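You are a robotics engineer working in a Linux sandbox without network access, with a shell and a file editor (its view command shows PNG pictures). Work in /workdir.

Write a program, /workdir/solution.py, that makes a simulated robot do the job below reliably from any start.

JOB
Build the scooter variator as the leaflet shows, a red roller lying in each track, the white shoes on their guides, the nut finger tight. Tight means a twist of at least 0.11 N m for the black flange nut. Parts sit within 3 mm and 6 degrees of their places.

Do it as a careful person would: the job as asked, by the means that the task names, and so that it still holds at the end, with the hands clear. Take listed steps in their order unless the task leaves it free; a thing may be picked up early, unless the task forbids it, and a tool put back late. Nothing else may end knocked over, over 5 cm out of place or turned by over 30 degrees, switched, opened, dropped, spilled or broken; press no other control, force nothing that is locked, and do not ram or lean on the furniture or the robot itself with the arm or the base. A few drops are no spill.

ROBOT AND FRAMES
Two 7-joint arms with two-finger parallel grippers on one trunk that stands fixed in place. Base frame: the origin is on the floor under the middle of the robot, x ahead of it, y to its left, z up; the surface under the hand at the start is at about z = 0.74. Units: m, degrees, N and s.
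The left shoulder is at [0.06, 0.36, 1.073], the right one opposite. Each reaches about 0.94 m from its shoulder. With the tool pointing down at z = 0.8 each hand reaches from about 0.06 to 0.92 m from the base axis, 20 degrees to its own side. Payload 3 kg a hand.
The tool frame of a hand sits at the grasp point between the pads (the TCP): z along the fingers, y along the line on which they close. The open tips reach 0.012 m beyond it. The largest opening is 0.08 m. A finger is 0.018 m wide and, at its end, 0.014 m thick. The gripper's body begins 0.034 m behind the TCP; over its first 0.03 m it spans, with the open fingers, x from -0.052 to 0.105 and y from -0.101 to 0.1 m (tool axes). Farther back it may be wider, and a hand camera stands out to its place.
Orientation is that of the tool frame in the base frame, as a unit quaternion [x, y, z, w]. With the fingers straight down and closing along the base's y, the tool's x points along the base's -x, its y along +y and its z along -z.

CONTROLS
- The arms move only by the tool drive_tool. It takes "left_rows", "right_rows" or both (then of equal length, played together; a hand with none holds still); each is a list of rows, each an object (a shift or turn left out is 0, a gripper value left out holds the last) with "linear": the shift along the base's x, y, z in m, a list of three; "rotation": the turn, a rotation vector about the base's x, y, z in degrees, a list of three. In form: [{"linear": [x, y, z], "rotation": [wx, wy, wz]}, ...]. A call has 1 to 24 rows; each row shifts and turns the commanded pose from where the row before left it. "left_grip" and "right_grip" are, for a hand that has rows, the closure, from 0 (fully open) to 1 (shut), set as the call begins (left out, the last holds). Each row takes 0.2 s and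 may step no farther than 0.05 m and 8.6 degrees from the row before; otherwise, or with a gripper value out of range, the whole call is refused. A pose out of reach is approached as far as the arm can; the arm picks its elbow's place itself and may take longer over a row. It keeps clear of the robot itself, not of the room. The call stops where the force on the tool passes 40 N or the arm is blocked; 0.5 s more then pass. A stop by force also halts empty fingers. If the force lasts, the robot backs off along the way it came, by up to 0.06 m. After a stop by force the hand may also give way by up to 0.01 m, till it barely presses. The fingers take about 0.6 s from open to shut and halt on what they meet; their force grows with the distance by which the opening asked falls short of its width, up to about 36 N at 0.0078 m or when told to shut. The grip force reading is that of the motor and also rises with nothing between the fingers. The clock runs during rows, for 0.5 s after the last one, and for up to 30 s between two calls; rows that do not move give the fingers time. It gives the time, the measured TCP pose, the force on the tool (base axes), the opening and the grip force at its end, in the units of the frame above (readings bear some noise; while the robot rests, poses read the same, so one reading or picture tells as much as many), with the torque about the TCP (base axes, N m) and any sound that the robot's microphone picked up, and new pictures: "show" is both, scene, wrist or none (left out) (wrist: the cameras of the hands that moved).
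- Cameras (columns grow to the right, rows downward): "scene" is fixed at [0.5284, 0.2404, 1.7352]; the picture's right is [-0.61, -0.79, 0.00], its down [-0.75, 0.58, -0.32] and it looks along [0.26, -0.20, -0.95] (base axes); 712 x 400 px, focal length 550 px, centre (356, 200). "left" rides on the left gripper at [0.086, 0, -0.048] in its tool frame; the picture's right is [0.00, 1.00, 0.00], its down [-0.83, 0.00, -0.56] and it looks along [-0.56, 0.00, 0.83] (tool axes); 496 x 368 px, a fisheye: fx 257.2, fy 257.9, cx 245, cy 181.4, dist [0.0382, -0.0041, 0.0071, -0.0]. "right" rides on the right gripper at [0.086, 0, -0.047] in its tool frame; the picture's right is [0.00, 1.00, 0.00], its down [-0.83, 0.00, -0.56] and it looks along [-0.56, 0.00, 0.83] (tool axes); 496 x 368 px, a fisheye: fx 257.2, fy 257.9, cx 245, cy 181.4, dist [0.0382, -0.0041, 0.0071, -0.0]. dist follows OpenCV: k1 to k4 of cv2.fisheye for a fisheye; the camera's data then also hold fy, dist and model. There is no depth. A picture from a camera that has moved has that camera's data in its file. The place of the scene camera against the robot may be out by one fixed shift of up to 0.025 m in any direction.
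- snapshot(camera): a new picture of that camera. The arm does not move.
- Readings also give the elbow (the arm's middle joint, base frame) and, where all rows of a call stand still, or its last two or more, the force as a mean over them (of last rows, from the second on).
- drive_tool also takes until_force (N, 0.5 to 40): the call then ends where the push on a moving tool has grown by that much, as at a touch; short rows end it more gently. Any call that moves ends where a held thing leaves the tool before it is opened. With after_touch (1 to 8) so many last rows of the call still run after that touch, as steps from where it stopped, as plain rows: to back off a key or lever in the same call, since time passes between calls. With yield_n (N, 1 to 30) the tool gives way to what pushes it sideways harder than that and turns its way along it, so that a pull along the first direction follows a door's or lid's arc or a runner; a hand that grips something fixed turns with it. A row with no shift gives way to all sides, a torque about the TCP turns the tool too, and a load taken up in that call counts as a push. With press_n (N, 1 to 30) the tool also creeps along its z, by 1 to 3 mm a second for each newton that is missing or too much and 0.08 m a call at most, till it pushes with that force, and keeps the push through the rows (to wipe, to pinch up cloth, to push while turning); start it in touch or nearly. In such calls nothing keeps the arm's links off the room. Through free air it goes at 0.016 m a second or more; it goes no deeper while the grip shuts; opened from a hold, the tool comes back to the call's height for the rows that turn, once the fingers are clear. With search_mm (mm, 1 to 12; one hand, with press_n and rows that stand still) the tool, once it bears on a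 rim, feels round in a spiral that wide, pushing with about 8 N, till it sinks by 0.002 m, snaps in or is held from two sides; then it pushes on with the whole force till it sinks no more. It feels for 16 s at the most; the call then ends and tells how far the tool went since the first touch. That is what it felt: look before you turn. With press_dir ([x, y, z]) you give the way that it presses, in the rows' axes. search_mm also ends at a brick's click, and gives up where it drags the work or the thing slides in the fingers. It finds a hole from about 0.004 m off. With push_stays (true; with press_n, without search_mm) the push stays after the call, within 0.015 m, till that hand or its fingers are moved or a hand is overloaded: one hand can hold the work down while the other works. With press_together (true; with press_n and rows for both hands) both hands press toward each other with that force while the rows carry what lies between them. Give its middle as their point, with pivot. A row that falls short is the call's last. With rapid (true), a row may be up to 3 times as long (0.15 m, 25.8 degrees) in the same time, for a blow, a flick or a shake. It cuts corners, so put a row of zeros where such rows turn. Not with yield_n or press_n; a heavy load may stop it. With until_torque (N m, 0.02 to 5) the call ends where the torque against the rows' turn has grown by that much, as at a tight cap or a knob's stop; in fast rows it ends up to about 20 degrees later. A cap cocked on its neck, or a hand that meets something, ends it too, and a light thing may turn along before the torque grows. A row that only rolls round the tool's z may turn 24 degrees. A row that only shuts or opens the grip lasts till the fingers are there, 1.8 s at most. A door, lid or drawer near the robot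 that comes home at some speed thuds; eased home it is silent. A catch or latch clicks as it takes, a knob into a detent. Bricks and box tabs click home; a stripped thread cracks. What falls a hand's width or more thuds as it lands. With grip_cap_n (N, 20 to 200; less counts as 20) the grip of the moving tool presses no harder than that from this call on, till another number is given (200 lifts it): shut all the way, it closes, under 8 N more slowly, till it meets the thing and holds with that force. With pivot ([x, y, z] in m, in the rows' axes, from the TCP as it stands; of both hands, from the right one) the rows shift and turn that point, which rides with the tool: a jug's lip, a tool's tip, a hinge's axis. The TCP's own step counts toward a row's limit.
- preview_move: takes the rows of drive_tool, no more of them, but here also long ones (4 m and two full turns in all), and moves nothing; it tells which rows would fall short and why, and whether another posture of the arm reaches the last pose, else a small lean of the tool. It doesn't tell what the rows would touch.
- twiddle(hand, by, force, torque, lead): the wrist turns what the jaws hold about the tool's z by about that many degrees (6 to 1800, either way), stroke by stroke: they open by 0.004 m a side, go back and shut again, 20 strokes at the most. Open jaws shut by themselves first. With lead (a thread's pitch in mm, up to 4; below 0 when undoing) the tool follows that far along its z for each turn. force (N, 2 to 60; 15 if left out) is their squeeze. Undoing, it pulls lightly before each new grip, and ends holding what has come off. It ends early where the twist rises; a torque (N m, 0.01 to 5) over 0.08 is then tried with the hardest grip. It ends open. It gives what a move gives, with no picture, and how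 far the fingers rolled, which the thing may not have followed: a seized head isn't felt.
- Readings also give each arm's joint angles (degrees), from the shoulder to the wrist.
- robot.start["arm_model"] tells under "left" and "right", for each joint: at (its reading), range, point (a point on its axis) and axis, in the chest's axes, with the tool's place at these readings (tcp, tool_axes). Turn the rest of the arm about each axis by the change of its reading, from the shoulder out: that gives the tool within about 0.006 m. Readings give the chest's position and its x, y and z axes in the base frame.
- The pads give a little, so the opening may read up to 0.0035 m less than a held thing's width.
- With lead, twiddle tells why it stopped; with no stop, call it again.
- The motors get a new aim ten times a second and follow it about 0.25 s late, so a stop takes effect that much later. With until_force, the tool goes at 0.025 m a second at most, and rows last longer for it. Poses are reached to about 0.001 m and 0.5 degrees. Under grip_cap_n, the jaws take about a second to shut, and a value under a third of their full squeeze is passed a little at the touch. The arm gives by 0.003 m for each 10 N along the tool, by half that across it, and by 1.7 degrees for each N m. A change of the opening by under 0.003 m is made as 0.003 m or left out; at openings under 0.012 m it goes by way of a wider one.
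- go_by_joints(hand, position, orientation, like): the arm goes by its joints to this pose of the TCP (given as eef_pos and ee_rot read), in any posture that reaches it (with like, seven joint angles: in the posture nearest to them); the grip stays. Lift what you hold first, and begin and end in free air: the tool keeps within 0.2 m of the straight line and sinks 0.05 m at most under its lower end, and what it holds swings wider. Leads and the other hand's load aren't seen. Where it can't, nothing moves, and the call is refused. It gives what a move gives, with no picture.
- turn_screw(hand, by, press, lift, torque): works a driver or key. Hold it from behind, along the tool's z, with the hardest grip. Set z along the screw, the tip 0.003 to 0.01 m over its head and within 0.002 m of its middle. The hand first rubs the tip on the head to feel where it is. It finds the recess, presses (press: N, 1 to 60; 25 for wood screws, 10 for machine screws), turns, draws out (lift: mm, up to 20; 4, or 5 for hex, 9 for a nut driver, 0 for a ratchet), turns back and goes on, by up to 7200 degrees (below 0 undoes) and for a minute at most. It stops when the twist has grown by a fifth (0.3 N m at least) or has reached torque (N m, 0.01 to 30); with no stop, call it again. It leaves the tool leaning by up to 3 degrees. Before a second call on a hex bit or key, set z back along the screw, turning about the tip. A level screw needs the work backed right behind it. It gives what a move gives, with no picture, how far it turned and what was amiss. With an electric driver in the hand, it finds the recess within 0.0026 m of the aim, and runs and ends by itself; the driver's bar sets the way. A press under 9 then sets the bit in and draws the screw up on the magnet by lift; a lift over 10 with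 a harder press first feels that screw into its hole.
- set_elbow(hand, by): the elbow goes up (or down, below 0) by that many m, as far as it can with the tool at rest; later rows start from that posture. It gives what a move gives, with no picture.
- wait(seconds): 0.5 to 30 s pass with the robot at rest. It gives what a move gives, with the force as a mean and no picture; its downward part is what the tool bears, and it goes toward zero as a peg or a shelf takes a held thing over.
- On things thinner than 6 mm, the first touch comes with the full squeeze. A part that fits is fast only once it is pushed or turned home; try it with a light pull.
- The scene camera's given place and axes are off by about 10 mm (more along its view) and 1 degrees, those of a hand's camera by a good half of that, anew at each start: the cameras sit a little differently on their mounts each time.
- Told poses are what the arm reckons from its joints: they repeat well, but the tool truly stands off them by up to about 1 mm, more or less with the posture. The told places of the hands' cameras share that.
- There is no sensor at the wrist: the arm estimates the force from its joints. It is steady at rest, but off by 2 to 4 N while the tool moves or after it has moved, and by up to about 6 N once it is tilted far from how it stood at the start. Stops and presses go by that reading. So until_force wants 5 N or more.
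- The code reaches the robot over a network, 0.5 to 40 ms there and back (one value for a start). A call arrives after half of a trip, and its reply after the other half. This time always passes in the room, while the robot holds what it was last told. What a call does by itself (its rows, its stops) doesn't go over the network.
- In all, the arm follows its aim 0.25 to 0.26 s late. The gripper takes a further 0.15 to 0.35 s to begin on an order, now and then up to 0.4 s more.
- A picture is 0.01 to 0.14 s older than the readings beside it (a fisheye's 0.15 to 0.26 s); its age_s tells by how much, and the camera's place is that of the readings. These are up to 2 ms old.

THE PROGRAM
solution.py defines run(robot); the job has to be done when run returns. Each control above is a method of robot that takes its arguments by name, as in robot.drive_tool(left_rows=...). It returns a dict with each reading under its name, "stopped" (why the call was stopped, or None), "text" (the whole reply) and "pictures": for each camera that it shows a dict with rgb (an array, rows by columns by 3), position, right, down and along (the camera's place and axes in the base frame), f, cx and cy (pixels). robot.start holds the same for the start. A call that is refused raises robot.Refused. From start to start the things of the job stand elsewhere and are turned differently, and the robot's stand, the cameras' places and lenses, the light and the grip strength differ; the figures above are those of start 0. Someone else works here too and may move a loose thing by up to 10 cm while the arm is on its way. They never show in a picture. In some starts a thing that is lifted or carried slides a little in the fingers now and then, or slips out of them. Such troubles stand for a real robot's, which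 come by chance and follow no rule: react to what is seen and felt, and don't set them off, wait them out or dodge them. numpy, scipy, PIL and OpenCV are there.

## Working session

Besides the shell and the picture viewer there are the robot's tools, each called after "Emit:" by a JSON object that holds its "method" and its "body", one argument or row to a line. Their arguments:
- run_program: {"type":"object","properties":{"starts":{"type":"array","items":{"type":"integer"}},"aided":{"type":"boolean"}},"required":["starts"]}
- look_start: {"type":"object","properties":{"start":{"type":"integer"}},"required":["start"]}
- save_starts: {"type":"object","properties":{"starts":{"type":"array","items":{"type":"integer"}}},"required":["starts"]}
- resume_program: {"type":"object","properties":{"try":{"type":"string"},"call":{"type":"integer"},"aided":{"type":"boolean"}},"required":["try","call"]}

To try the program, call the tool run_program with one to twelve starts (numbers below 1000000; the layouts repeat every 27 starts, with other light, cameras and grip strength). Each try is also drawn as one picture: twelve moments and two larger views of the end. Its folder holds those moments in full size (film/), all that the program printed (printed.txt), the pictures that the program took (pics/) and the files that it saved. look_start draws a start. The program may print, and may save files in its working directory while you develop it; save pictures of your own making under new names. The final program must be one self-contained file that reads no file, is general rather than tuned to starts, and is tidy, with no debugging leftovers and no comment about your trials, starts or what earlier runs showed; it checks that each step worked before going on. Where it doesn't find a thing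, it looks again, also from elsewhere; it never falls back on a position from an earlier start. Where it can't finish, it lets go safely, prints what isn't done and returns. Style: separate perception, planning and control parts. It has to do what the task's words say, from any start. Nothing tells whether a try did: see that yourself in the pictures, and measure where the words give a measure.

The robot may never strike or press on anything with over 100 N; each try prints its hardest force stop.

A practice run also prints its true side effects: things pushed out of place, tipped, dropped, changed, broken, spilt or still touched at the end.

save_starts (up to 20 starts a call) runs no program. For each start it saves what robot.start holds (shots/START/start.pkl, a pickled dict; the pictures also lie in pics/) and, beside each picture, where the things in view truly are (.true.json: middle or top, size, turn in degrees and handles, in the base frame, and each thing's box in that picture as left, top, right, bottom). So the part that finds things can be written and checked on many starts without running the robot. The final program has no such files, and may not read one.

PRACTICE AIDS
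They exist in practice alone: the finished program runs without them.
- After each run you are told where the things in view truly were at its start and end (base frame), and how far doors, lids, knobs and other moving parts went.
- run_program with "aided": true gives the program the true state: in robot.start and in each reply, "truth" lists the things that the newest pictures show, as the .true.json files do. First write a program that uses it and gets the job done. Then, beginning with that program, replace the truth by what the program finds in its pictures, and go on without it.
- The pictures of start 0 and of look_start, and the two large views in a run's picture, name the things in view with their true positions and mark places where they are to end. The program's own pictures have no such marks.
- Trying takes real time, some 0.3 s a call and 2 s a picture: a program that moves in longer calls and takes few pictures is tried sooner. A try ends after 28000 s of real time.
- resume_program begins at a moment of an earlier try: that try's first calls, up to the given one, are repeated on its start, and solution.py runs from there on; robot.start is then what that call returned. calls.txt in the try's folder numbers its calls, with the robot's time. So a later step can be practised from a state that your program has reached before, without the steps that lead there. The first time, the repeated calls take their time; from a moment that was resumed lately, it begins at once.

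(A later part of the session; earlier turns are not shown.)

```bash
cd /workdir; cat src/f_control.py src/g_task.py
```

```text
# ======================================================================================
# Control: one hand
# ======================================================================================


class Setback(Exception):
    """A step didn't work this time."""


class Hand:
    """Moves one arm, works its fingers and takes its camera's pictures.

    While it holds a part, grasp is the way it took it and held the part's pose in the tool frame."""

    SPAN = 80.0
    STILL = {"linear": [0, 0, 0]}
    ELBOW_UP = [0, 0, 0, 120, 0, 60, 0]

    def __init__(self, robot, side):
        self.robot, self.side, self.reply = robot, side, robot.start
        self.reach = Reach(side, 1000 * np.array(robot.start["chest position"]))
        self.told_mount = invert(self.pose) @ Picture(robot.start["pictures"][side]).told
        self.mount = self.wood = None
        self.grasp = self.held = self.held_width = None

    def _read(self, name):
        return np.array(self.reply[f"{self.side}_{name}"], float)

    @property
    def pose(self):
        return pose(1000 * self._read("eef_pos"), Rotation.from_quat(self._read("ee_rot")).as_matrix())

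    @property
    def opening(self):
        return 1000 * float(self._read("gripper_width"))

    @property
    def is_wound(self):
        """Whether the upper arm has rolled so far that it may run into its stop."""
        return abs(self._read("joint angles")[2]) > (145 if self.grasp else 110)

    def _call(self, control, **arguments):
        try:
            self.reply = control(**arguments)
        except self.robot.Refused as refusal:
            raise Setback(f"the robot refused a move ({refusal})") from refusal
        return self.reply["stopped"] or ""

    def drive(self, rows, opening=None, **options):
        """One call of the drive; returns why it stopped short, if it did."""
        if opening is not None:
            options[f"{self.side}_grip"] = float(np.clip(1 - opening / self.SPAN, 0, 1))
        stopped = self._call(self.robot.drive_tool, **{f"{self.side}_rows": rows}, **options)
        if self.grasp and (self.opening < self.held_width - 3 or "left the tool" in stopped):
            name, self.grasp = self.grasp.kind.name, None
            raise Setback(f"the {name} slipped out of the fingers")
        return stopped

    def rows(self, frames, stride):
        rows, here = [], self.pose
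        for frame in frames:
            if np.linalg.norm(frame - here) > 1e-6:
                for there in self.reach.way(here, frame, stride):
                    rows.append({"linear": ((there[:3, 3] - here[:3, 3]) / 1000).tolist(),
                                 "rotation": turn_vector(there[:3, :3] @ here[:3, :3].T).tolist()})
                    here = there
        return rows + [self.STILL]

    def move(self, *frames, opening=None):
        """Goes through free air by way of these poses; gently, with a part in hand."""
        for left in (frames, frames[-1:], frames[-1:]):
            rows = self.rows(left, 20 if self.grasp else 40)
            for first in range(0, len(rows), 24):
                if self.drive(rows[first:first + 24], opening):
                    raise Setback(f"the {self.side} hand was stopped on its way")
            short = np.linalg.norm(self.pose[:3, 3] - frames[-1][:3, 3])
            if short < 4:
                return
        if short > 8:
            raise Setback(f"the {self.side} hand fell short of its aim")

    def unwind(self, frame):
        """Goes to a pose by the joints, into the posture with the elbow up."""
        self._call(self.robot.go_by_joints, hand=self.side, position=(frame[:3, 3] / 1000).tolist(),
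                   orientation=Rotation.from_matrix(frame[:3, :3]).as_quat().tolist(), like=self.ELBOW_UP)

    def rise(self, height):
        self.move(shifted(self.pose, height * UP))

    def hold_at(self, frame, within=0.6):
        """Goes to a pose nearby and trims what the arm is off by."""
        for _ in range(2):
            if np.linalg.norm(self.pose[:3, 3] - frame[:3, 3]) < within and np.linalg.norm(
                    turn_vector(self.pose[:3, :3] @ frame[:3, :3].T)) < 0.6:
                break
            self.move(frame)

    def feel(self, frame, force=8, stride=5):
        """Goes slowly to a pose; returns whether it got there without a touch."""
        stride = max(stride, np.linalg.norm(frame[:3, 3] - self.pose[:3, 3]) / 20)
        rows = self.rows([frame], stride)
        return not any(self.drive(rows[first:first + 24], until_force=force) for first in range(0, len(rows), 24))

    def search(self, width, force=10):
        """Presses the held part down, feeling round for the way in."""
        self.drive([self.STILL] * 2, press_n=force, search_mm=width, press_dir=[0, 0, -1])

    def set_opening(self, opening):
        self.grasp = None
        self.drive([self.STILL] * 3, opening)

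    def grip(self, grasp, held, slack):
        """Shuts the fingers on a part; returns how much wider it is than meant, which has to be within slack."""
        self.drive([self.STILL] * 4, 0)
        excess = self.opening + 0.9 - grasp.width
        if abs(excess) > slack:
            raise Setback(f"the fingers missed the {grasp.kind.name}")
        self.grasp, self.held, self.held_width = grasp, held, min(self.opening, grasp.width)
        return excess

    def look(self):
        self.drive([self.STILL], show="wrist")
        data = self.reply["pictures"][self.side]
        return Shot(data, Picture(data).told @ invert(self.told_mount), self.opening, self.mount, self.wood)

    def turn_by(self, angle):
        self.drive([{"rotation": [0, 0, angle / 3]}] * 3 + [self.STILL] * 2)

    def twiddle(self, torque, lead):
        """Runs what is between the fingers down its thread until it turns that hard, and lets it go."""
        self.grasp = None
        for _ in range(4):
            stopped = self._call(self.robot.twiddle, hand=self.side, by=1800, force=20, torque=torque, lead=lead)
            if "torque asked" in stopped or "too hard" in stopped:
                break

    def wrench(self, by, squeeze):
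        """Grips the flats between the fingers and turns them clockwise; returns whether they stood
        so fast that they pried the fingers apart."""
        self.drive([self.STILL] * 7, 0, grip_cap_n=squeeze)
        shut = self.opening
        for _ in range(by // 15):
            self.drive([{"rotation": [0, 0, -2.5]}] * 6 + [self.STILL] * 2)
            if self.opening > shut + 0.7:
                break
        pried = self.opening - shut
        self.drive([self.STILL] * 3, shut + 12, grip_cap_n=200)
        return pried > 0.7

# ======================================================================================
# The job
# ======================================================================================

BENCH_LEVEL = 740.0
PLATE_PLAY = 0.7
THREAD_PITCH, NUT_TORQUE, NUT_SQUEEZE = 1.25, 0.3, 30
STEPS = ([Seat(SLEEVE)], [Seat(ROLLER, yaw) for yaw in TRACKS], [Seat(PLATE)],
         [Seat(SHOE, yaw) for yaw in GUIDES], [Seat(NUT)])


class Job:
    """Builds the variator step by step, checking each step before the next."""

    ATTEMPTS = 10

    def __init__(self, robot):
        self.robot = robot
        self.fitter, self.helper = Hand(robot, "left"), Hand(robot, "right")
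        self.busy = self.fitter
        self.bench = self.planner = None
        self.steps = list(STEPS)
        self.posts, self.reference = [], []

    # ---- getting about ----

    def park(self, hand):
        shoulder = hand.reach.shoulder
        goal = tool(shoulder + (440, np.sign(shoulder[1]) * 60, -70), 0)
        if hand.is_wound:
            hand.rise(max(0, BENCH_LEVEL + 220 - hand.pose[2, 3]))
            hand.unwind(goal)
        elif np.linalg.norm(hand.pose - goal) > 5:
            hand.move(shifted(hand.pose, max(0, BENCH_LEVEL + 170 - hand.pose[2, 3]) * UP), goal)

    def make_way_for(self, hand):
        self.park(self.helper if hand is self.fitter else self.fitter)
        self.busy = hand

    def travel(self, hand, goal, opening=None):
        self.make_way_for(hand)
        if hand.is_wound:
            self.park(hand)
        room, points = Room(self.bench), hand_points(round(hand.opening))
        if hand.grasp:
            hand.move(*room.carriage(hand.reach, hand.pose, goal, points, apply(hand.held, hand.grasp.kind.shape.points)))
        else:
            hand.move(*room.route(hand.reach, hand.pose, goal, points), opening=opening)

    # ---- looking ----

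    def look(self, hand):
        shot = hand.look()
        return shot.among(self.bench.bodies() + ([(hand.grasp.kind.shape, shot.hand @ hand.held)] if hand.grasp else []))

    def fixture_in(self, shot):
        """The fixture's pose as this shot shows it, which takes in the arm's own error there."""
        fixture = self.bench.fixture
        return refine([shot], self.bench.shape, fixture, fixture @ pose((0, 0, 50)), [1, 1, 0.7, 0.15, 0.15, 0.3])

    def trued(self, shot):
        """The shot with its pose corrected, so that it shows the fixture where that is known to be."""
        shot.hand = self.bench.fixture @ invert(self.fixture_in(shot)) @ shot.hand
        return shot

    def view_from(self, post):
        """A shot of the variator from one of the posts, which are the same every time."""
        self.travel(self.fitter, post, Hand.SPAN)
        return self.trued(self.look(self.fitter))

    def overviews(self):
        """Pictures of the whole bench: those of the start, then new ones from other places."""
        for name in ("left", "right", "scene"):
            yield Picture(self.robot.start["pictures"][name])
        for ahead, hand in itertools.product((560, 640), (self.fitter, self.helper)):
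            self.make_way_for(hand)
            hand.move(tool((ahead, 0.4 * hand.reach.shoulder[1], BENCH_LEVEL + 280), 180, 25, 0))
            yield hand.look()

    def calibrate(self, hand, fixture, views):
        self.make_way_for(hand)
        shots = []
        for offset, yaw, tilt, toward, opening in views:
            hand.move(tool(fixture[:3, 3] + offset, yaw, tilt, toward), opening=opening)
            shots.append(hand.look())
        hand.mount, base, pulley, score = calibrate(shots, fixture)
        if score < 0.5:
            raise Setback("the pulley can't be made out")
        hand.wood = wood_chroma(shots, base)
        return base, pulley

    def find_fixture(self):
        """Finds the fixture, and by looking at it from all sides, how each camera sits on its hand."""
        for picture in self.overviews():
            rough = find_base(picture, picture.told, np.array([650, 0, BENCH_LEVEL]), 450)
            if rough is None:
                continue
            try:
                rough, _ = self.calibrate(self.helper, rough, [
                    ((-35, -20, 140), 10, 13, 30, 80), ((-35, -20, 140), 100, 15, 30, 20),
                    ((-25, -10, 130), 160, 17, 30, 48), ((-15, -5, 120), 210, 30, 30, 80)])
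                base, pulley = self.calibrate(self.fitter, rough, [
                    ((-10, 2, 120), 80, 0, 0, 80), ((-10, 2, 120), -10, 0, 0, 48), ((-10, 2, 120), -100, 0, 0, 80),
                    ((-10, 2, 120), -190, 0, 0, 20), ((-20, 8, 120), -200, 30, -20, 80)])
                return Bench(pose(pulley[:3, 3], spin(bearing(pulley[:3, 0]))), base)
            except Setback as setback:
                print(f"Setback: {setback}.")
        raise Setback("the fixture is not to be found")

    def survey(self):
        centre = self.bench.fixture[:3, 3]
        for hand, offset, tilt, toward in ((self.fitter, (-45, 260, 170), 30, 0), (self.fitter, (-165, 140, 170), 20, 0),
                                           (self.helper, (-65, -140, 150), 30, 20), (self.helper, (-35, -310, 150), 30, 0),
                                           (self.helper, (-125, -260, 210), 25, 0)):
            self.make_way_for(hand)
            high = shifted(hand.pose, max(0, centre[2] + 150 - hand.pose[2, 3]) * UP)
            hand.move(high, tool(centre + offset, 180 + toward, tilt, toward), opening=Hand.SPAN)
            shot = self.look(hand)
            self.bench.map_wood(shot)
            self.bench.find_racks(shot)
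            self.bench.observe(shot.among(self.bench.bodies()))

    def inspect(self, place, distance):
        """Takes in a shot of a place from above, by whichever hand gets there more easily."""
        target = place * (1, 1, 0) + (self.bench.level + (BASE_TOP + 1) * self.bench.is_on_fixture(place, 8)) * UP
        cost, frame, hand = min(((*self.planner.viewpoint(hand.reach, hand.pose, hand.mount, target, distance), hand)
                                 for hand in (self.fitter, self.helper)), key=lambda view: view[0])
        if cost < NEVER:
            self.travel(hand, frame, Hand.SPAN)
            self.bench.observe(self.look(hand))

    def study(self, hand, part):
        """Slanting shots of a part from three sides, which tell how it has come to lie."""
        shots = []
        for _ in range(3):
            cost, frame = self.planner.viewpoint(hand.reach, hand.pose, hand.mount, part.middle, 130, CAMERA_SLANT, shots)
            if cost < NEVER:
                self.travel(hand, frame, Hand.SPAN)
                shots.append(self.look(hand))
        return shots

    def lookouts(self, kind):
        """(place, distance) for each look in a search: at the parts that this kind may have been taken
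        for, then all over the bench, nearest places first, and once more with less taken for granted."""
        centre, last = self.bench.fixture[:3, 3], self.busy.pose[:3, 3]
        places = sorted((centre + (x, y, 0) for x in (-140, 90) for y in (-440, -280, -120, 0, 120, 280)),
                        key=lambda place: gap(place, last))
        for distance in (260, 190):
            for part in sorted(self.bench.parts, key=lambda part: part.score):
                if part.kind.tint == kind.tint and part.score < CLEAR_MATCH:
                    yield part.middle, 150
            yield from ((place, distance) for place in places)
            self.bench.upset.add(kind)
            for part in self.bench.parts:
                part.score = min(part.score, FAIR_MATCH)

    def choose(self, seat):
        """The next move toward filling a seat. Searches the bench for as long as there is none."""
        for lookout in self.lookouts(seat.kind):
            move = self.planner.next_move([part for part in self.bench.of_kind(seat.kind) if self.planner.tries(part) < 3], seat)
            if move is not None:
                return move
            self.inspect(*lookout)
        move = self.planner.next_move(self.bench.of_kind(seat.kind), seat)
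        if move is None:
            raise Setback(f"no {seat.kind.name} is to be seen within reach")
        return move

    # ---- taking up and setting down ----

    def locate(self, hand, part, grasp):
        """Comes up to a part and measures it from two distances; None if it isn't as it was known.
        A stray has just been measured from the posts."""
        if part.stray:
            self.travel(hand, backed(grasp.pose, 105), grasp.opening)
            return part
        around = self.study(hand, part) if part.kind in self.bench.upset and part.kind.tint == "grey" else []
        self.travel(hand, backed(grasp.pose, 105), grasp.opening)
        far = self.look(hand)
        hand.move(backed(grasp.pose, 42))
        near = self.look(hand)
        around = [shot for shot in around + [far] if showing(shot, part)[1] > 0.5] or [far]
        seen = self.bench.identify(around + [near], near.pixels(part.anchor), self.bench.loose_kinds(part.kind.tint))
        self.bench.parts.remove(part)
        if seen is None:
            self.bench.observe(far)
        else:
            seen.score = 1.0
            self.bench.add(seen)
        self.bench.observe(near)
        same = seen in self.bench.parts and (seen.kind, seen.rest) == (part.kind, part.rest)
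        return seen if same and np.linalg.norm(seen.middle - part.middle) < 7 else None

    def pick(self, hand, part, grasp, slack):
        """Takes hold of a part, its width within slack of what is meant.
        Returns False, and leaves it alone, if it has to be taken another way."""
        self.planner.letdowns.append((part.middle, grasp.pose))
        part = self.locate(hand, part, grasp)
        if part is None:
            return False
        grasp.aim_at(part)
        if Room(self.bench, part).headroom(grasp.pose, hand_points(grasp.opening)) < -2.5:
            return False
        hand.move(backed(grasp.pose, 24))
        if not hand.feel(grasp.pose) and np.linalg.norm(hand.pose[:3, 3] - grasp.pose[:3, 3]) > 2.5:
            raise Setback(f"the fingers met something at the {part.kind.name}")
        hand.hold_at(grasp.pose, 1.0)
        held = grasp.held.copy()
        held[[0, 2], 3] = (invert(hand.pose) @ grasp.pose @ held)[[0, 2], 3]
        if hand.grip(grasp, held, slack) > 1.6 and not hand.feel(shifted(hand.pose, 8 * UP), 12):
            hand.set_opening(grasp.opening)
            raise Setback(f"the fingers caught something fixed beside the {part.kind.name}")
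        self.planner.letdowns.pop()
        self.bench.take(part)
        return True

    def put_down(self, hand, frame, part):
        self.travel(hand, shifted(frame, 6 * UP))
        spare = apply(frame, hand_points(round(hand.opening)))[:, 2].min() - self.bench.level
        hand.feel(shifted(frame, -min(4, spare - 1) * UP), 6, 2.5)
        hand.set_opening(hand.opening + 12)
        self.bench.add(part)
        hand.move(backed(hand.pose, 30))

    def push(self, hand, part, start, end):
        """Slides a part along with the shut fingers, and looks at where it has got to."""
        self.planner.letdowns.append((part.middle, start))
        self.inspect(part.middle, 150)
        if part in self.bench.parts:
            self.travel(hand, backed(start, 60), 0)
            hand.move(backed(start, 24))
            if hand.feel(start):
                hand.feel(end)
            self.bench.parts.remove(part)
            self.bench.upset.add(part.kind)
            hand.move(backed(hand.pose, 40))
            self.inspect(part.middle + end[:3, 3] - start[:3, 3], 170)

    def fetch(self, seat):
        """Gets a part for this seat into the fitting hand, by way of a nearer place if need be."""
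        for _ in range(10):
            move = self.choose(seat)
            hand = self.fitter if move.reach is self.fitter.reach else self.helper
            if isinstance(move, Push):
                self.push(hand, move.part, move.start, move.end)
            elif isinstance(move, Ferry):
                if self.pick(hand, move.part, move.grasp, 7):
                    self.put_down(hand, move.release, move.landed)
            elif self.pick(hand, move.part, move.grasp, 1.6):
                self.measure_held(lifted=False)
                return
        raise Setback(f"the {seat.kind.name} didn't come within reach")

    # ---- fitting ----

    def measure_held(self, lifted):
        """Measures how the part sits in the fitting hand; returns the shot."""
        hand = self.fitter
        shot = self.look(hand)
        held, score = in_hand(shot, hand.grasp.kind, hand.held, lifted)
        if hand.grasp.kind is ROLLER:
            return shot
        if score > FAIR_MATCH:
            hand.held = held
        elif score > 0 and lifted:
            raise Setback(f"the {hand.grasp.kind.name} has shifted in the fingers")
        return shot

    def sight(self):
        """Measures how the part sits in the fingers now; returns the fixture's pose as seen with it."""
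        return self.fixture_in(self.measure_held(lifted=True))

    def approach(self, seat):
        """Brings the held part over its seat; returns the seat's turn that it is aimed at, and the fixture."""
        hand, fixture = self.fitter, self.bench.fixture
        for looked in (False, True, True, True):
            cost, equal = self.planner.seating(Room(self.bench), seat, hand.held)
            if cost == NEVER:
                break
            frame = seat.tool_pose(fixture, equal, hand.held, seat.entry + 20)
            if looked and np.linalg.norm(turn_vector(frame @ invert(hand.pose))) < 16:
                return equal, fixture
            self.travel(hand, frame)
            fixture = self.sight()
        raise Setback(f"the {seat.kind.name} sits badly in the fingers")

    def press_down(self, frame, slack):
        """Lowers the held part to a tool pose, feeling for the way where it catches; returns whether it got there."""
        hand = self.fitter
        for searching in (False, False, True, False, True, False):
            if searching:
                hand.search(2)
                frame = pose((*hand.pose[:2, 3], frame[2, 3]), frame[:3, :3])
            else:
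                hand.feel(frame, 7)
            if hand.pose[2, 3] < frame[2, 3] + slack:
                return True
        return False

    def lower(self, seat, equal, fixture):
        """Lowers the held part into its seat, with a look before each narrow; returns whether it got there."""
        hand = self.fitter
        for height in seat.narrows:
            if not self.press_down(seat.tool_pose(fixture, equal, hand.held, height + 6), 2):
                return False
            if hand.pose[2, 3] > seat.tool_pose(fixture, equal, hand.held, height)[2, 3]:
                fixture = self.sight()
                hand.hold_at(seat.tool_pose(fixture, equal, hand.held, height + 3))
        return self.press_down(seat.tool_pose(fixture, equal, hand.held, seat.depth), seat.slack)

    def draw_back(self):
        """Lets go of a part in the variator, and looks at it from there."""
        hand = self.fitter
        hand.set_opening(hand.opening + 6)
        hand.rise(45)
        hand.set_opening(50)
        return self.trued(self.look(hand))

    def insert(self, seat):
        hand = self.fitter
        for _ in range(3):
            equal, fixture = self.approach(seat)
            if self.lower(seat, equal, fixture):
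                break
            hand.feel(shifted(hand.pose, (seat.entry + 20) * UP), 20)
        else:
            raise Setback(f"the {seat.kind.name} doesn't go in")
        if seat.kind is NUT:
            hand.twiddle(NUT_TORQUE, THREAD_PITCH)
        self.bench.seated.append(seat)
        if self.evidence(seat, [self.draw_back()]) < SURE_MATCH:
            self.verify([seat])

    def straddle(self, part):
        """Brings the open fingers down on either side of a part on the shaft; returns whether they got there."""
        hand, grasp = self.fitter, self.planner.turning(part)
        hand.move(shifted(grasp.pose, (hand.pose[2, 3] - grasp.pose[2, 3]) * UP), backed(grasp.pose, 22), opening=grasp.opening)
        return hand.feel(grasp.pose)

    def square_plate(self):
        """Turns the ramp plate until its notches are centred on the guides, as the shoes need."""
        hand, fixture, seat = self.fitter, self.bench.fixture, Seat(PLATE)

        def twist(shots):
            plate = on_seat(shots, PLATE, fixture @ seat.pose)
            return seat.twist(invert(fixture) @ plate.pose) if plate.score > SEAT_MATCH else 0

        for _ in range(4):
            if abs(twist([self.view_from(post) for post in self.posts])) < PLATE_PLAY:
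                return
            if self.straddle(Part(PLATE, fixture @ seat.pose)):
                hand.set_opening(0)
                for _ in range(2):
                    hand.turn_by(-twist([self.trued(self.look(hand))]))
                hand.set_opening(hand.opening + 12)
            hand.rise(45)

    def tighten(self, seat):
        """Turns the nut until it sits low on its thread and stands fast against the fingers."""
        hand = self.fitter
        for _ in range(6):
            nut = on_shaft([self.view_from(self.posts[1])], self.bench.fixture)
            if nut.score < FAIR_MATCH:
                break
            self.straddle(nut)
            tight = seat.holds(invert(self.bench.fixture) @ nut.pose) and hand.wrench(90, NUT_SQUEEZE)
            if not tight:
                hand.twiddle(NUT_TORQUE, THREAD_PITCH)
            hand.rise(40)
            if tight:
                return
        raise Setback("the nut doesn't come tight")

    # ---- checking ----

    def evidence(self, seat, shots):
        """How clearly the shots show a part that sits right in a seat, or the nut on its thread."""
        if seat.kind is NUT:
            return on_shaft(shots, self.bench.fixture).score
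        part = on_seat(shots, seat.kind, self.bench.fixture @ seat.pose)
        return part.score * seat.holds(invert(self.bench.fixture) @ part.pose)

    def review(self, seats):
        """Looks at the variator from above and from the side, and notes which of these seats are filled."""
        shots = [self.view_from(post) for post in self.posts]
        filled = [seat for seat in seats if self.evidence(seat, shots) > SEAT_MATCH]
        self.bench.seated = [seat for seat in self.bench.seated if seat not in seats] + filled
        return shots

    def verify(self, seats):
        shots = self.review(seats)
        if self.unfilled(seats):
            raise Setback(f"a {seats[0].kind.name} doesn't sit right")
        return shots

    def unfilled(self, seats):
        return [seat for seat in seats if self.bench is None or seat not in self.bench.seated]

    # ---- the whole ----

    def prepare(self):
        self.bench = self.find_fixture()
        self.planner = Planner(self.bench, self.fitter.reach, self.helper.reach)
        hand, middle = self.fitter, apply(self.bench.fixture, PLATE_TOP * UP)
        self.survey()
        self.posts = [self.planner.viewpoint(hand.reach, tool(middle, -90), hand.mount, middle, *view)[1]
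                      for view in ((160, 0), (142, CAMERA_SLANT))]
        self.reference = self.review([])

    def let_go(self):
        """Sets down what the busy hand holds, and draws it back."""
        hand = self.busy
        if hand.grasp:
            part = Part(hand.grasp.kind, hand.pose @ hand.held)
            seat = STEPS[KINDS.index(part.kind)][0]
            ferry = self.planner.landing(Room(self.bench), part, seat, [(0, hand.reach, hand.grasp, hand.held)])
            if ferry is None:
                raise Setback(f"there is no room to set the {part.kind.name} down")
            return self.put_down(hand, ferry.release, ferry.landed)
        hand.set_opening(min(max(hand.opening + 6, 24), Hand.SPAN))
        hand.move(backed(hand.pose, 30))

    def recover(self, seats):
        """After a setback: frees the hand, and looks at how things lie where it happened."""
        place = self.busy.pose[:3, 3]
        self.bench.upset.add(seats[0].kind)
        self.let_go()
        self.inspect(place, 230)
        if seats[0].kind is SHOE and self.unfilled(seats) == seats:
            self.square_plate()
        self.bench.compare(self.review(seats), self.reference, seats[0].kind)

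    def complete(self, seats):
        """Does one step of the leaflet."""
        for attempt in range(self.ATTEMPTS + len(seats)):
            try:
                if attempt:
                    self.recover(seats)
                for seat in self.unfilled(seats):
                    self.fetch(seat)
                    self.insert(seat)
                if seats[0].kind is PLATE:
                    self.square_plate()
                if seats[0].kind is NUT:
                    self.tighten(seats[0])
                self.reference = self.verify(seats)
                self.bench.parts = [part for part in self.bench.parts if part.kind is not seats[0].kind]
                return
            except Setback as setback:
                print(f"Setback: {setback}.")
        raise Setback(f"the {seats[0].kind.name} step keeps going wrong")

    def stand_clear(self):
        """Leaves both hands empty and away from the work, as far as that can be done."""
        actions = [self.let_go] if self.busy.opening < Hand.SPAN - 5 else []
        for action in actions + [functools.partial(self.park, hand) for hand in (self.busy, self.fitter, self.helper)]:
            try:
                action()
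            except Setback as setback:
                print(f"Setback: {setback}.")

    def run(self):
        try:
            self.prepare()
            while self.steps:
                self.complete(self.steps[0])
                self.steps.pop(0)
            print("The variator is built and its nut is tight.")
        except Setback as setback:
            left = [f"{seats[0].kind.name} ({len(self.unfilled(seats))} of {len(seats)} not in place)" for seats in self.steps]
            print(f"Giving up, as {setback}. Not done: {', '.join(left)}, tightening the nut.")
        finally:
            self.stand_clear()


def run(robot):
    Job(robot).run()
```

```bash
cd /workdir; cat src/a_geometry.py src/b_models.py
```

```text
"""Builds the scooter variator: sleeve, six rollers, ramp plate, three guide shoes, flange nut.

The right hand brings far parts within reach of the left hand, which does the assembly.
Lengths are in mm, angles in degrees, forces in N; a pose is a 4 x 4 matrix.
"""
import collections
import copy
import functools
import itertools

import cv2
import numpy as np
from numpy.lib.stride_tricks import sliding_window_view
from scipy.spatial.transform import Rotation

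# ======================================================================================
# Geometry
# ======================================================================================

UP = np.array([0.0, 0.0, 1.0])


def pose(position=(0, 0, 0), rotation=None):
    result = np.eye(4)
    result[:3, 3] = position
    if rotation is not None:
        result[:3, :3] = rotation
    return result


def turn(vector):
    """Rotation matrix of a rotation vector."""
    return cv2.Rodrigues(np.radians(np.asarray(vector, float)))[0]


def turn_vector(rotation):
    return Rotation.from_matrix(rotation[:3, :3]).as_rotvec(degrees=True)


def spin(yaw):
    return turn([0, 0, yaw])


def heading(yaw):
    return spin(yaw)[:, 0]


def bearing(vector):
    vector = np.asarray(vector)
    return np.degrees(np.arctan2(vector[..., 1], vector[..., 0]))


def wrap(angle, period=360):
    return (angle + period / 2) % period - period / 2


def angle_between(a, b):
    return np.degrees(np.arctan2(np.linalg.norm(np.cross(a, b)), np.dot(a, b)))


def turn_onto(a, b):
    """The shortest rotation that takes direction a to direction b."""
    axis = np.cross(a, b)
    return turn(axis / (np.linalg.norm(axis) + 1e-12) * angle_between(a, b))


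def invert(frame):
    return pose(-frame[:3, 3] @ frame[:3, :3], frame[:3, :3].T)


def apply(frame, points):
    """Points carried into a frame, or into each of a stack of frames."""
    origin = frame[:3, 3] if frame.ndim == 2 else frame[..., None, :3, 3]
    return np.asarray(points, float) @ np.swapaxes(frame[..., :3, :3], -1, -2) + origin


def shifted(frame, offset):
    result = frame.copy()
    result[..., :3, 3] += offset
    return result


def nudged(frame, step):
    """The frame shifted by step[:3] and turned about its own origin by step[3:], in outer axes."""
    return pose(frame[:3, 3] + step[:3], turn(step[3:6]) @ frame[:3, :3])


def gap(a, b):
    """Level distance between two points."""
    return float(np.hypot(a[0] - b[0], a[1] - b[1]))


def lattice(xs, ys, zs):
    return np.array(list(itertools.product(xs, ys, zs)), float)


class Shape:
    """A rigid body: points along its edges, and the boxes and tubes that hide what lies behind.
    solids holds (corner points, colour class) for each of these, a wide ring in pieces."""

    def __init__(self, tint="grey", shiny=False):
        self.tint, self.shiny = tint, shiny
        self.points = np.zeros((0, 3))
        self.tangents = np.zeros((0, 3))
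        self.boxes, self.tubes, self.outlines, self.solids = [], [], [], []

    def add(self, points, tangents):
        self.points = np.vstack([self.points, points])
        self.tangents = np.vstack([self.tangents, tangents])

    def line(self, start, end, count, yaw=0):
        start, end = spin(yaw) @ start, spin(yaw) @ end
        along = (np.arange(count)[:, None] + 1) / (count + 1)
        self.add(start + (end - start) * along, np.tile((end - start) / np.linalg.norm(end - start), (count, 1)))

    def loop(self, corners, z, count):
        for a, b in zip(corners, corners[1:] + corners[:1]):
            self.line((*a, z), (*b, z), count)

    def arc(self, radius, z, count, first=0, last=360):
        a = np.radians(first + (last - first) * (np.arange(count) + 0.5) / count)
        self.add(np.c_[radius * np.cos(a), radius * np.sin(a), np.full(count, z)],
                 np.c_[-np.sin(a), np.cos(a), np.zeros(count)])

    def box(self, a, b, yaw=0, tint=None):
        self.boxes.append((np.minimum(a, b), np.maximum(a, b), spin(yaw)))
        self.solids.append((lattice(*zip(a, b)) @ spin(yaw).T, tint or self.tint))

    def tube(self, inner, outer, bottom, top, outline=0):
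        self.tubes.append((inner, outer, bottom, top))
        if outline:
            self.outlines.append((outer, np.linspace(bottom, top, outline + 2)[1:-1]))
        ring = np.array([lattice((inner, outer), [0], (bottom, top)) @ spin(yaw).T for yaw in range(0, 361, 15)])
        pieces = [ring[k:k + 2] for k in range(len(ring) - 1)] if inner > 20 else [ring]
        self.solids += [(piece.reshape(-1, 3), self.tint) for piece in pieces]

    def edges(self, eye, up):
        """Edge points and their tangents, with the outlines of round sides as seen from eye.
        A shiny side that lies level shows best where it mirrors the horizon."""
        points, tangents = [self.points], [self.tangents]
        for (radius, heights), side in itertools.product(self.outlines, (-1, 1)):
            lines = [(bearing(eye) + side * np.degrees(np.arccos(min(1.0, radius / (gap(eye, (0, 0)) + 1e-9)))), heights)]
            if self.shiny and abs(up[2]) < 0.5:
                lines.append((bearing(up) + wrap(bearing(eye) - bearing(up)) / 2 + side * 45,
                              np.linspace(heights[0], heights[-1], 4 * len(heights))))
            for yaw, along in lines:
                points.append(radius * heading(yaw) + along[:, None] * UP)
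                tangents.append(np.tile(UP, (len(along), 1)))
        return np.vstack(points), np.vstack(tangents)

    def hides(self, points, eye, skin=0.25):
        rays = eye - points + 1e-7
        rays /= np.linalg.norm(rays, axis=1, keepdims=True)
        hidden = np.zeros(len(points), bool)
        for low, high, axes in self.boxes:
            origin, ray = points @ axes, rays @ axes + 1e-12
            a, b = (low - origin) / ray, (high - origin) / ray
            hidden |= np.maximum(a, b).min(1) - np.maximum(np.minimum(a, b).max(1), 0) > skin
        level = (rays[:, :2] ** 2).sum(1)
        closest = -(points[:, :2] * rays[:, :2]).sum(1) / level
        for inner, outer, bottom, top in self.tubes:
            a, b = (bottom - points[:, 2]) / rays[:, 2], (top - points[:, 2]) / rays[:, 2]
            enter, leave = np.maximum(np.minimum(a, b), 0), np.maximum(a, b)
            inside = []
            for radius in (outer - 0.02, inner):
                half = np.sqrt(np.maximum(closest ** 2 - ((points[:, :2] ** 2).sum(1) - radius ** 2) / level, 0))
                inside.append(np.maximum(np.minimum(closest + half, leave) - np.maximum(closest - half, enter), 0))
            hidden |= inside[0] - inside[1] > skin
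        return hidden


# ======================================================================================
# Models of the fixture, the parts and the fingers
# ======================================================================================

TRACKS = (30, 90, 150, 210, 270, 330)
GUIDES = (0, 120, 240)
BASE_HALF, BASE_TOP, RACK_TOP = 69.9, 10.0, 8.0
WALL_TOP, RIM_TOP, PLATE_TOP, GUIDE_TOP, SHAFT_TOP = 41.7, 48.9, 57.0, 65.8, 82.0
FINGER_TIP = 12.0


def base_shape():
    shape = Shape()
    corners = [(BASE_HALF * a, BASE_HALF * b) for a, b in ((1, 1), (-1, 1), (-1, -1), (1, -1))]
    shape.loop(corners, BASE_TOP, 16)
    shape.loop(corners, 0.5, 16)
    shape.box((-BASE_HALF, -BASE_HALF, 0), (BASE_HALF, BASE_HALF, BASE_TOP))
    shape.tube(47.55, 51.45, 20, RIM_TOP)
    shape.tube(0, 52, 15, 25)
    shape.arc(51.45, RIM_TOP, 70)
    shape.arc(47.55, RIM_TOP, 70)
    shape.tube(0, 7.5, 20, SHAFT_TOP - 3)
    return shape


def pulley_shape():
    shape = Shape()
    shape.tube(47.55, 51.45, 20, RIM_TOP)
    shape.arc(51.45, RIM_TOP, 70)
    shape.arc(47.55, RIM_TOP, 70)
    shape.tube(12.9, 16.9, 20, 45.1)
    shape.arc(16.9, 45.1, 30)
    shape.arc(12.9, 45.1, 30)
    shape.tube(0, 7.5, 43, 62, outline=4)
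    shape.tube(0, 5.9, 62, SHAFT_TOP, outline=6)
    shape.arc(5.7, SHAFT_TOP, 12)
    for yaw, side in itertools.product(TRACKS, (-1, 1)):
        for y in (8.8, 10.6):
            shape.line((18, side * y, WALL_TOP), (46, side * y, WALL_TOP), 5, yaw)
        shape.box((15, side * 8.8, 20), (46, side * 10.6, WALL_TOP), yaw)
    for yaw in GUIDES:
        shape.box((40, -2, 20), (51, 2, GUIDE_TOP), yaw)
        for y in (-2, 2):
            shape.line((40, y, GUIDE_TOP), (51, y, GUIDE_TOP), 4, yaw)
            for x in (40, 51):
                shape.line((x, y, RIM_TOP), (x, y, GUIDE_TOP), 5, yaw)
    return shape


def fixture_shape(base_yaw):
    """Pulley and base as one, in the pulley's frame."""
    shape = pulley_shape()
    for yaw, z in itertools.product(base_yaw + np.arange(0, 360, 90), (0.5, BASE_TOP)):
        shape.line((BASE_HALF, -BASE_HALF, z), (BASE_HALF, BASE_HALF, z), 16, yaw)
    shape.box((-BASE_HALF, -BASE_HALF, 0), (BASE_HALF, BASE_HALF, BASE_TOP), base_yaw, "blue")
    for yaw in base_yaw + np.arange(0, 360, 90):
        shape.box((50, 50, 0), (66, 66, BASE_TOP + 7), yaw)
    shape.tube(0, 52, 15, 25)
    return shape


def rack_shape():
    """A wooden strip, bolted down at both ends, with ridges between which the rollers lie."""
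    shape = Shape("wood")
    shape.box((-88, -14, 0), (88, 14, RACK_TOP))
    for yaw in (0, 180):
        shape.line((-88, 14, RACK_TOP), (88, 14, RACK_TOP), 30, yaw)
        shape.line((88, -14, RACK_TOP), (88, 14, RACK_TOP), 12, yaw)
        shape.box((74, -6, 0), (86, 6, RACK_TOP + 5), yaw, "grey")
        for x in (9.5, 40.5, 59.5):
            shape.box((x - 1.5, -14, 0), (x + 1.5, 14, RACK_TOP + 3.5), yaw)
            for edge in (x - 1.5, x + 1.5):
                shape.line((edge, -14, RACK_TOP + 3.5), (edge, 14, RACK_TOP + 3.5), 4, yaw)
    return shape


def sleeve_shape():
    shape = Shape(shiny=True)
    shape.tube(7.9, 11.9, -20.6, 20.6, outline=6)
    for z in (-20.6, 20.6):
        shape.arc(11.9, z, 28)
        shape.arc(7.9, z, 24)
    return shape


def roller_shape():
    shape = Shape("red")
    shape.tube(0, 8.95, -6.85, 6.85, outline=7)
    for z in (-6.85, 6.85):
        shape.arc(8.95, z, 24)
        shape.arc(5.5, z, 8)
    return shape


def plate_shape():
    shape = Shape("gold")
    for yaw in GUIDES:
        for z in (0, 3):
            shape.arc(46, z, 22, yaw + 9, yaw + 111)
            shape.line((34.1, -6.3, z), (34.1, 6.3, z), 5, yaw)
            for y in (-6.3, 6.3):
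                shape.line((34.1, y, z), (45.5, y, z), 5, yaw)
        for y in (-1, 1):
            shape.box((30, 6.3 * y, 0), (44, 14 * y, 3), yaw)
        for k in range(7):
            shape.box((20, -6.3, 0), (45.5, 6.3, 3), yaw + 18 + 14 * k)
    shape.tube(7.8, 34.1, 0, 3)
    shape.tube(7.8, 11.9, 3, 15, outline=4)
    shape.arc(11.9, 15, 20)
    shape.arc(7.8, 15, 20)
    shape.arc(11.9, 3, 20)
    return shape


def ramps_shape():
    """The faint edges of the ramps pressed into the plate, and the hub that may hide them."""
    shape = Shape("gold")
    for yaw, y in itertools.product(TRACKS, (-6.5, 6.5)):
        shape.line((21, y, 3), (42, y, 5.7), 8, yaw)
    shape.tube(0, 11.9, 3, 15)
    return shape


def shoe_shape():
    shape = Shape()
    for back, half, z, count in ((-8, 9, 17.8, 5), (-5.5, 5.7, 0, 3)):
        shape.loop([(8, half), (back, half), (back, -half), (8, -half), (8, -2.4), (-0.6, -2.4), (-0.6, 2.4), (8, 2.4)], z, count)
    for y in (-1, 1):
        shape.box((-8, 2.4 * y, 6.7), (8, 9 * y, 17.8))
        shape.box((-5.5, 2.4 * y, 0), (8, 5.7 * y, 6.7))
        shape.line((8, 2.4 * y, 0), (8, 2.4 * y, 17.8), 6)
        shape.line((-8, 9 * y, 6.7), (8, 9 * y, 6.7), 5)
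        shape.line((8, 5.7 * y, 6.7), (8, 9 * y, 6.7), 2)
        for x in (-8, 8):
            shape.line((x, 9 * y, 6.7), (x, 9 * y, 17.8), 4)
        for x in (-5.5, 8):
            shape.line((x, 5.7 * y, 0), (x, 5.7 * y, 6.7), 2)
    shape.line((-8, -9, 6.7), (-8, 9, 6.7), 5)
    shape.box((-8, -9, 6.7), (-0.6, 9, 17.8))
    shape.box((-5.5, -5.7, 0), (-0.6, 5.7, 6.7))
    return shape


def nut_shape():
    """The corners of the hexagon lie on the x axis, so that two flats face along y."""
    shape = Shape()
    corners = [tuple(9.76 * heading(yaw)[:2]) for yaw in range(0, 360, 60)]
    shape.loop(corners, 12.9, 5)
    shape.loop(corners, 1.8, 3)
    for corner in corners:
        shape.line((*corner, 1.8), (*corner, 12.9), 3)
    for yaw in (0, 60, 120):
        shape.box((-4.88, -8.45, 1), (4.88, 8.45, 12.9), yaw)
    shape.tube(0, 11.9, 0, 1.8)
    shape.arc(6.2, 12.9, 20)
    shape.arc(11.9, 1.8, 20)
    shape.arc(11.9, 0, 24)
    shape.arc(6.2, 0, 16)
    return shape


def pad_shape(opening):
    """The edges of both finger pads that the hand's own camera sees, in the tool frame."""
    shape = Shape()
    front, back, half = 10.2, -5.35, 8.5
    for side in (-1, 1):
        def corner(x, y, z):
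            return x, side * (opening / 2 + y), z
        shape.line(corner(half, 1, front), corner(half, 9.4, front), 7)
        shape.line(corner(half, 9.4, front), corner(half, 9.5, back), 10)
        shape.line(corner(half, 8, back), corner(-half, 8, back), 6)
        shape.line(corner(-half, 1, back), corner(-half, 9, back), 6)
        shape.line(corner(half, 14.35, front), corner(half, 14.45, back), 6)
    return shape


def finger_shape(opening):
    """Boxes that enclose both fingers, in the tool frame."""
    shape = Shape("hand")
    for side in (-1, 1):
        for x, inner, outer, back, front in ((9.5, -0.4, 16, -6, 12.8), (10.5, 7, 24, -16, -5), (12, 12, 31, -45, -14)):
            shape.box((-x, side * (opening / 2 + inner), back), (x, side * (opening / 2 + outer), front))
    return shape


class Kind:
    """A kind of part, of which the variator takes count pieces.

    middle is the height of its middle in its own frame, radius its largest level radius,
    period its symmetry about its own z (0: round, and alike at both ends).
    rests lists how it can lie on a level top, the usual way first: (turn vector, height of its
    origin, symmetry of the heading); basin is the lean from which it safely drops onto one of them.
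    pinches lists how it can be held, the way for fitting first: (closing directions, width, height
    of the point between the pads)."""

    def __init__(self, name, count, shape, middle, radius, period, basin, rests, pinches):
        self.name, self.count, self.shape, self.tint = name, count, shape, shape.tint
        self.middle, self.radius, self.period, self.basin = middle * UP, radius, period, basin
        self.rests = [(pose((0, 0, height), turn(vector)), symmetry) for vector, height, symmetry in rests]
        self.pinches = pinches

    def equal(self, yaw, flipped=False):
        """The nearest turn, in the part's own frame, that leaves it looking the same."""
        step = self.period or 1
        return pose(rotation=spin(step * round(yaw / step)) @ turn((180 * (flipped and not self.period), 0, 0)))

    def quarter_turns(self, rest):
        """How often a part that lies this way has to be turned over to lie the usual way."""
        return round(angle_between(self.rests[rest][0][2, :3], self.rests[0][0][2, :3]) / 90)


BASE, PULLEY, RACK, RAMPS = base_shape(), pulley_shape(), rack_shape(), ramps_shape()
RADIAL, AXIAL = [heading(yaw) for yaw in range(0, 360, 10)], [UP, -UP]
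SLEEVE = Kind("sleeve", 1, sleeve_shape(), 0, 12, 0, 8,
              [((0, 0, 0), 21, 0), ((0, 90, 0), 12, 180)], [(RADIAL, 24, 0), (AXIAL, 42, 0)])
ROLLER = Kind("roller", 6, roller_shape(), 0, 11.5, 0, 18,
              [((90, 0, 0), 9, 180), ((0, 0, 0), 7, 0)], [(AXIAL, 14, 0), (RADIAL, 18, 0)])
PLATE = Kind("ramp plate", 1, plate_shape(), 3, 46, 120, 12, [((0, 0, 0), 0, 120)], [(RADIAL, 24, 12.5)])
SHOE = Kind("shoe", 3, shoe_shape(), 10, 12, 360, 8,
            [((0, 0, 0), 0, 360), ((180, 0, 0), 17.8, 360), ((0, 90, 0), 8, 360), ((0, -90, 0), 8, 360),
             ((90, 0, 0), 9, 360), ((-90, 0, 0), 9, 360)],
            [(RADIAL[9::18], 18, 11), (RADIAL[::18], 16, 11), (AXIAL, 18, 8.9)])
NUT = Kind("nut", 1, nut_shape(), 6, 12, 60, 36,
           [((0, 0, 0), 0, 60), ((180, 0, 0), 12.9, 60), ((107.3, 0, 0), 11.9, 360)],
           [(RADIAL[3::6], 17, 11), (RADIAL, 24, 1), (AXIAL, 13, 6.5)])
KINDS = (SLEEVE, ROLLER, PLATE, SHOE, NUT)
```

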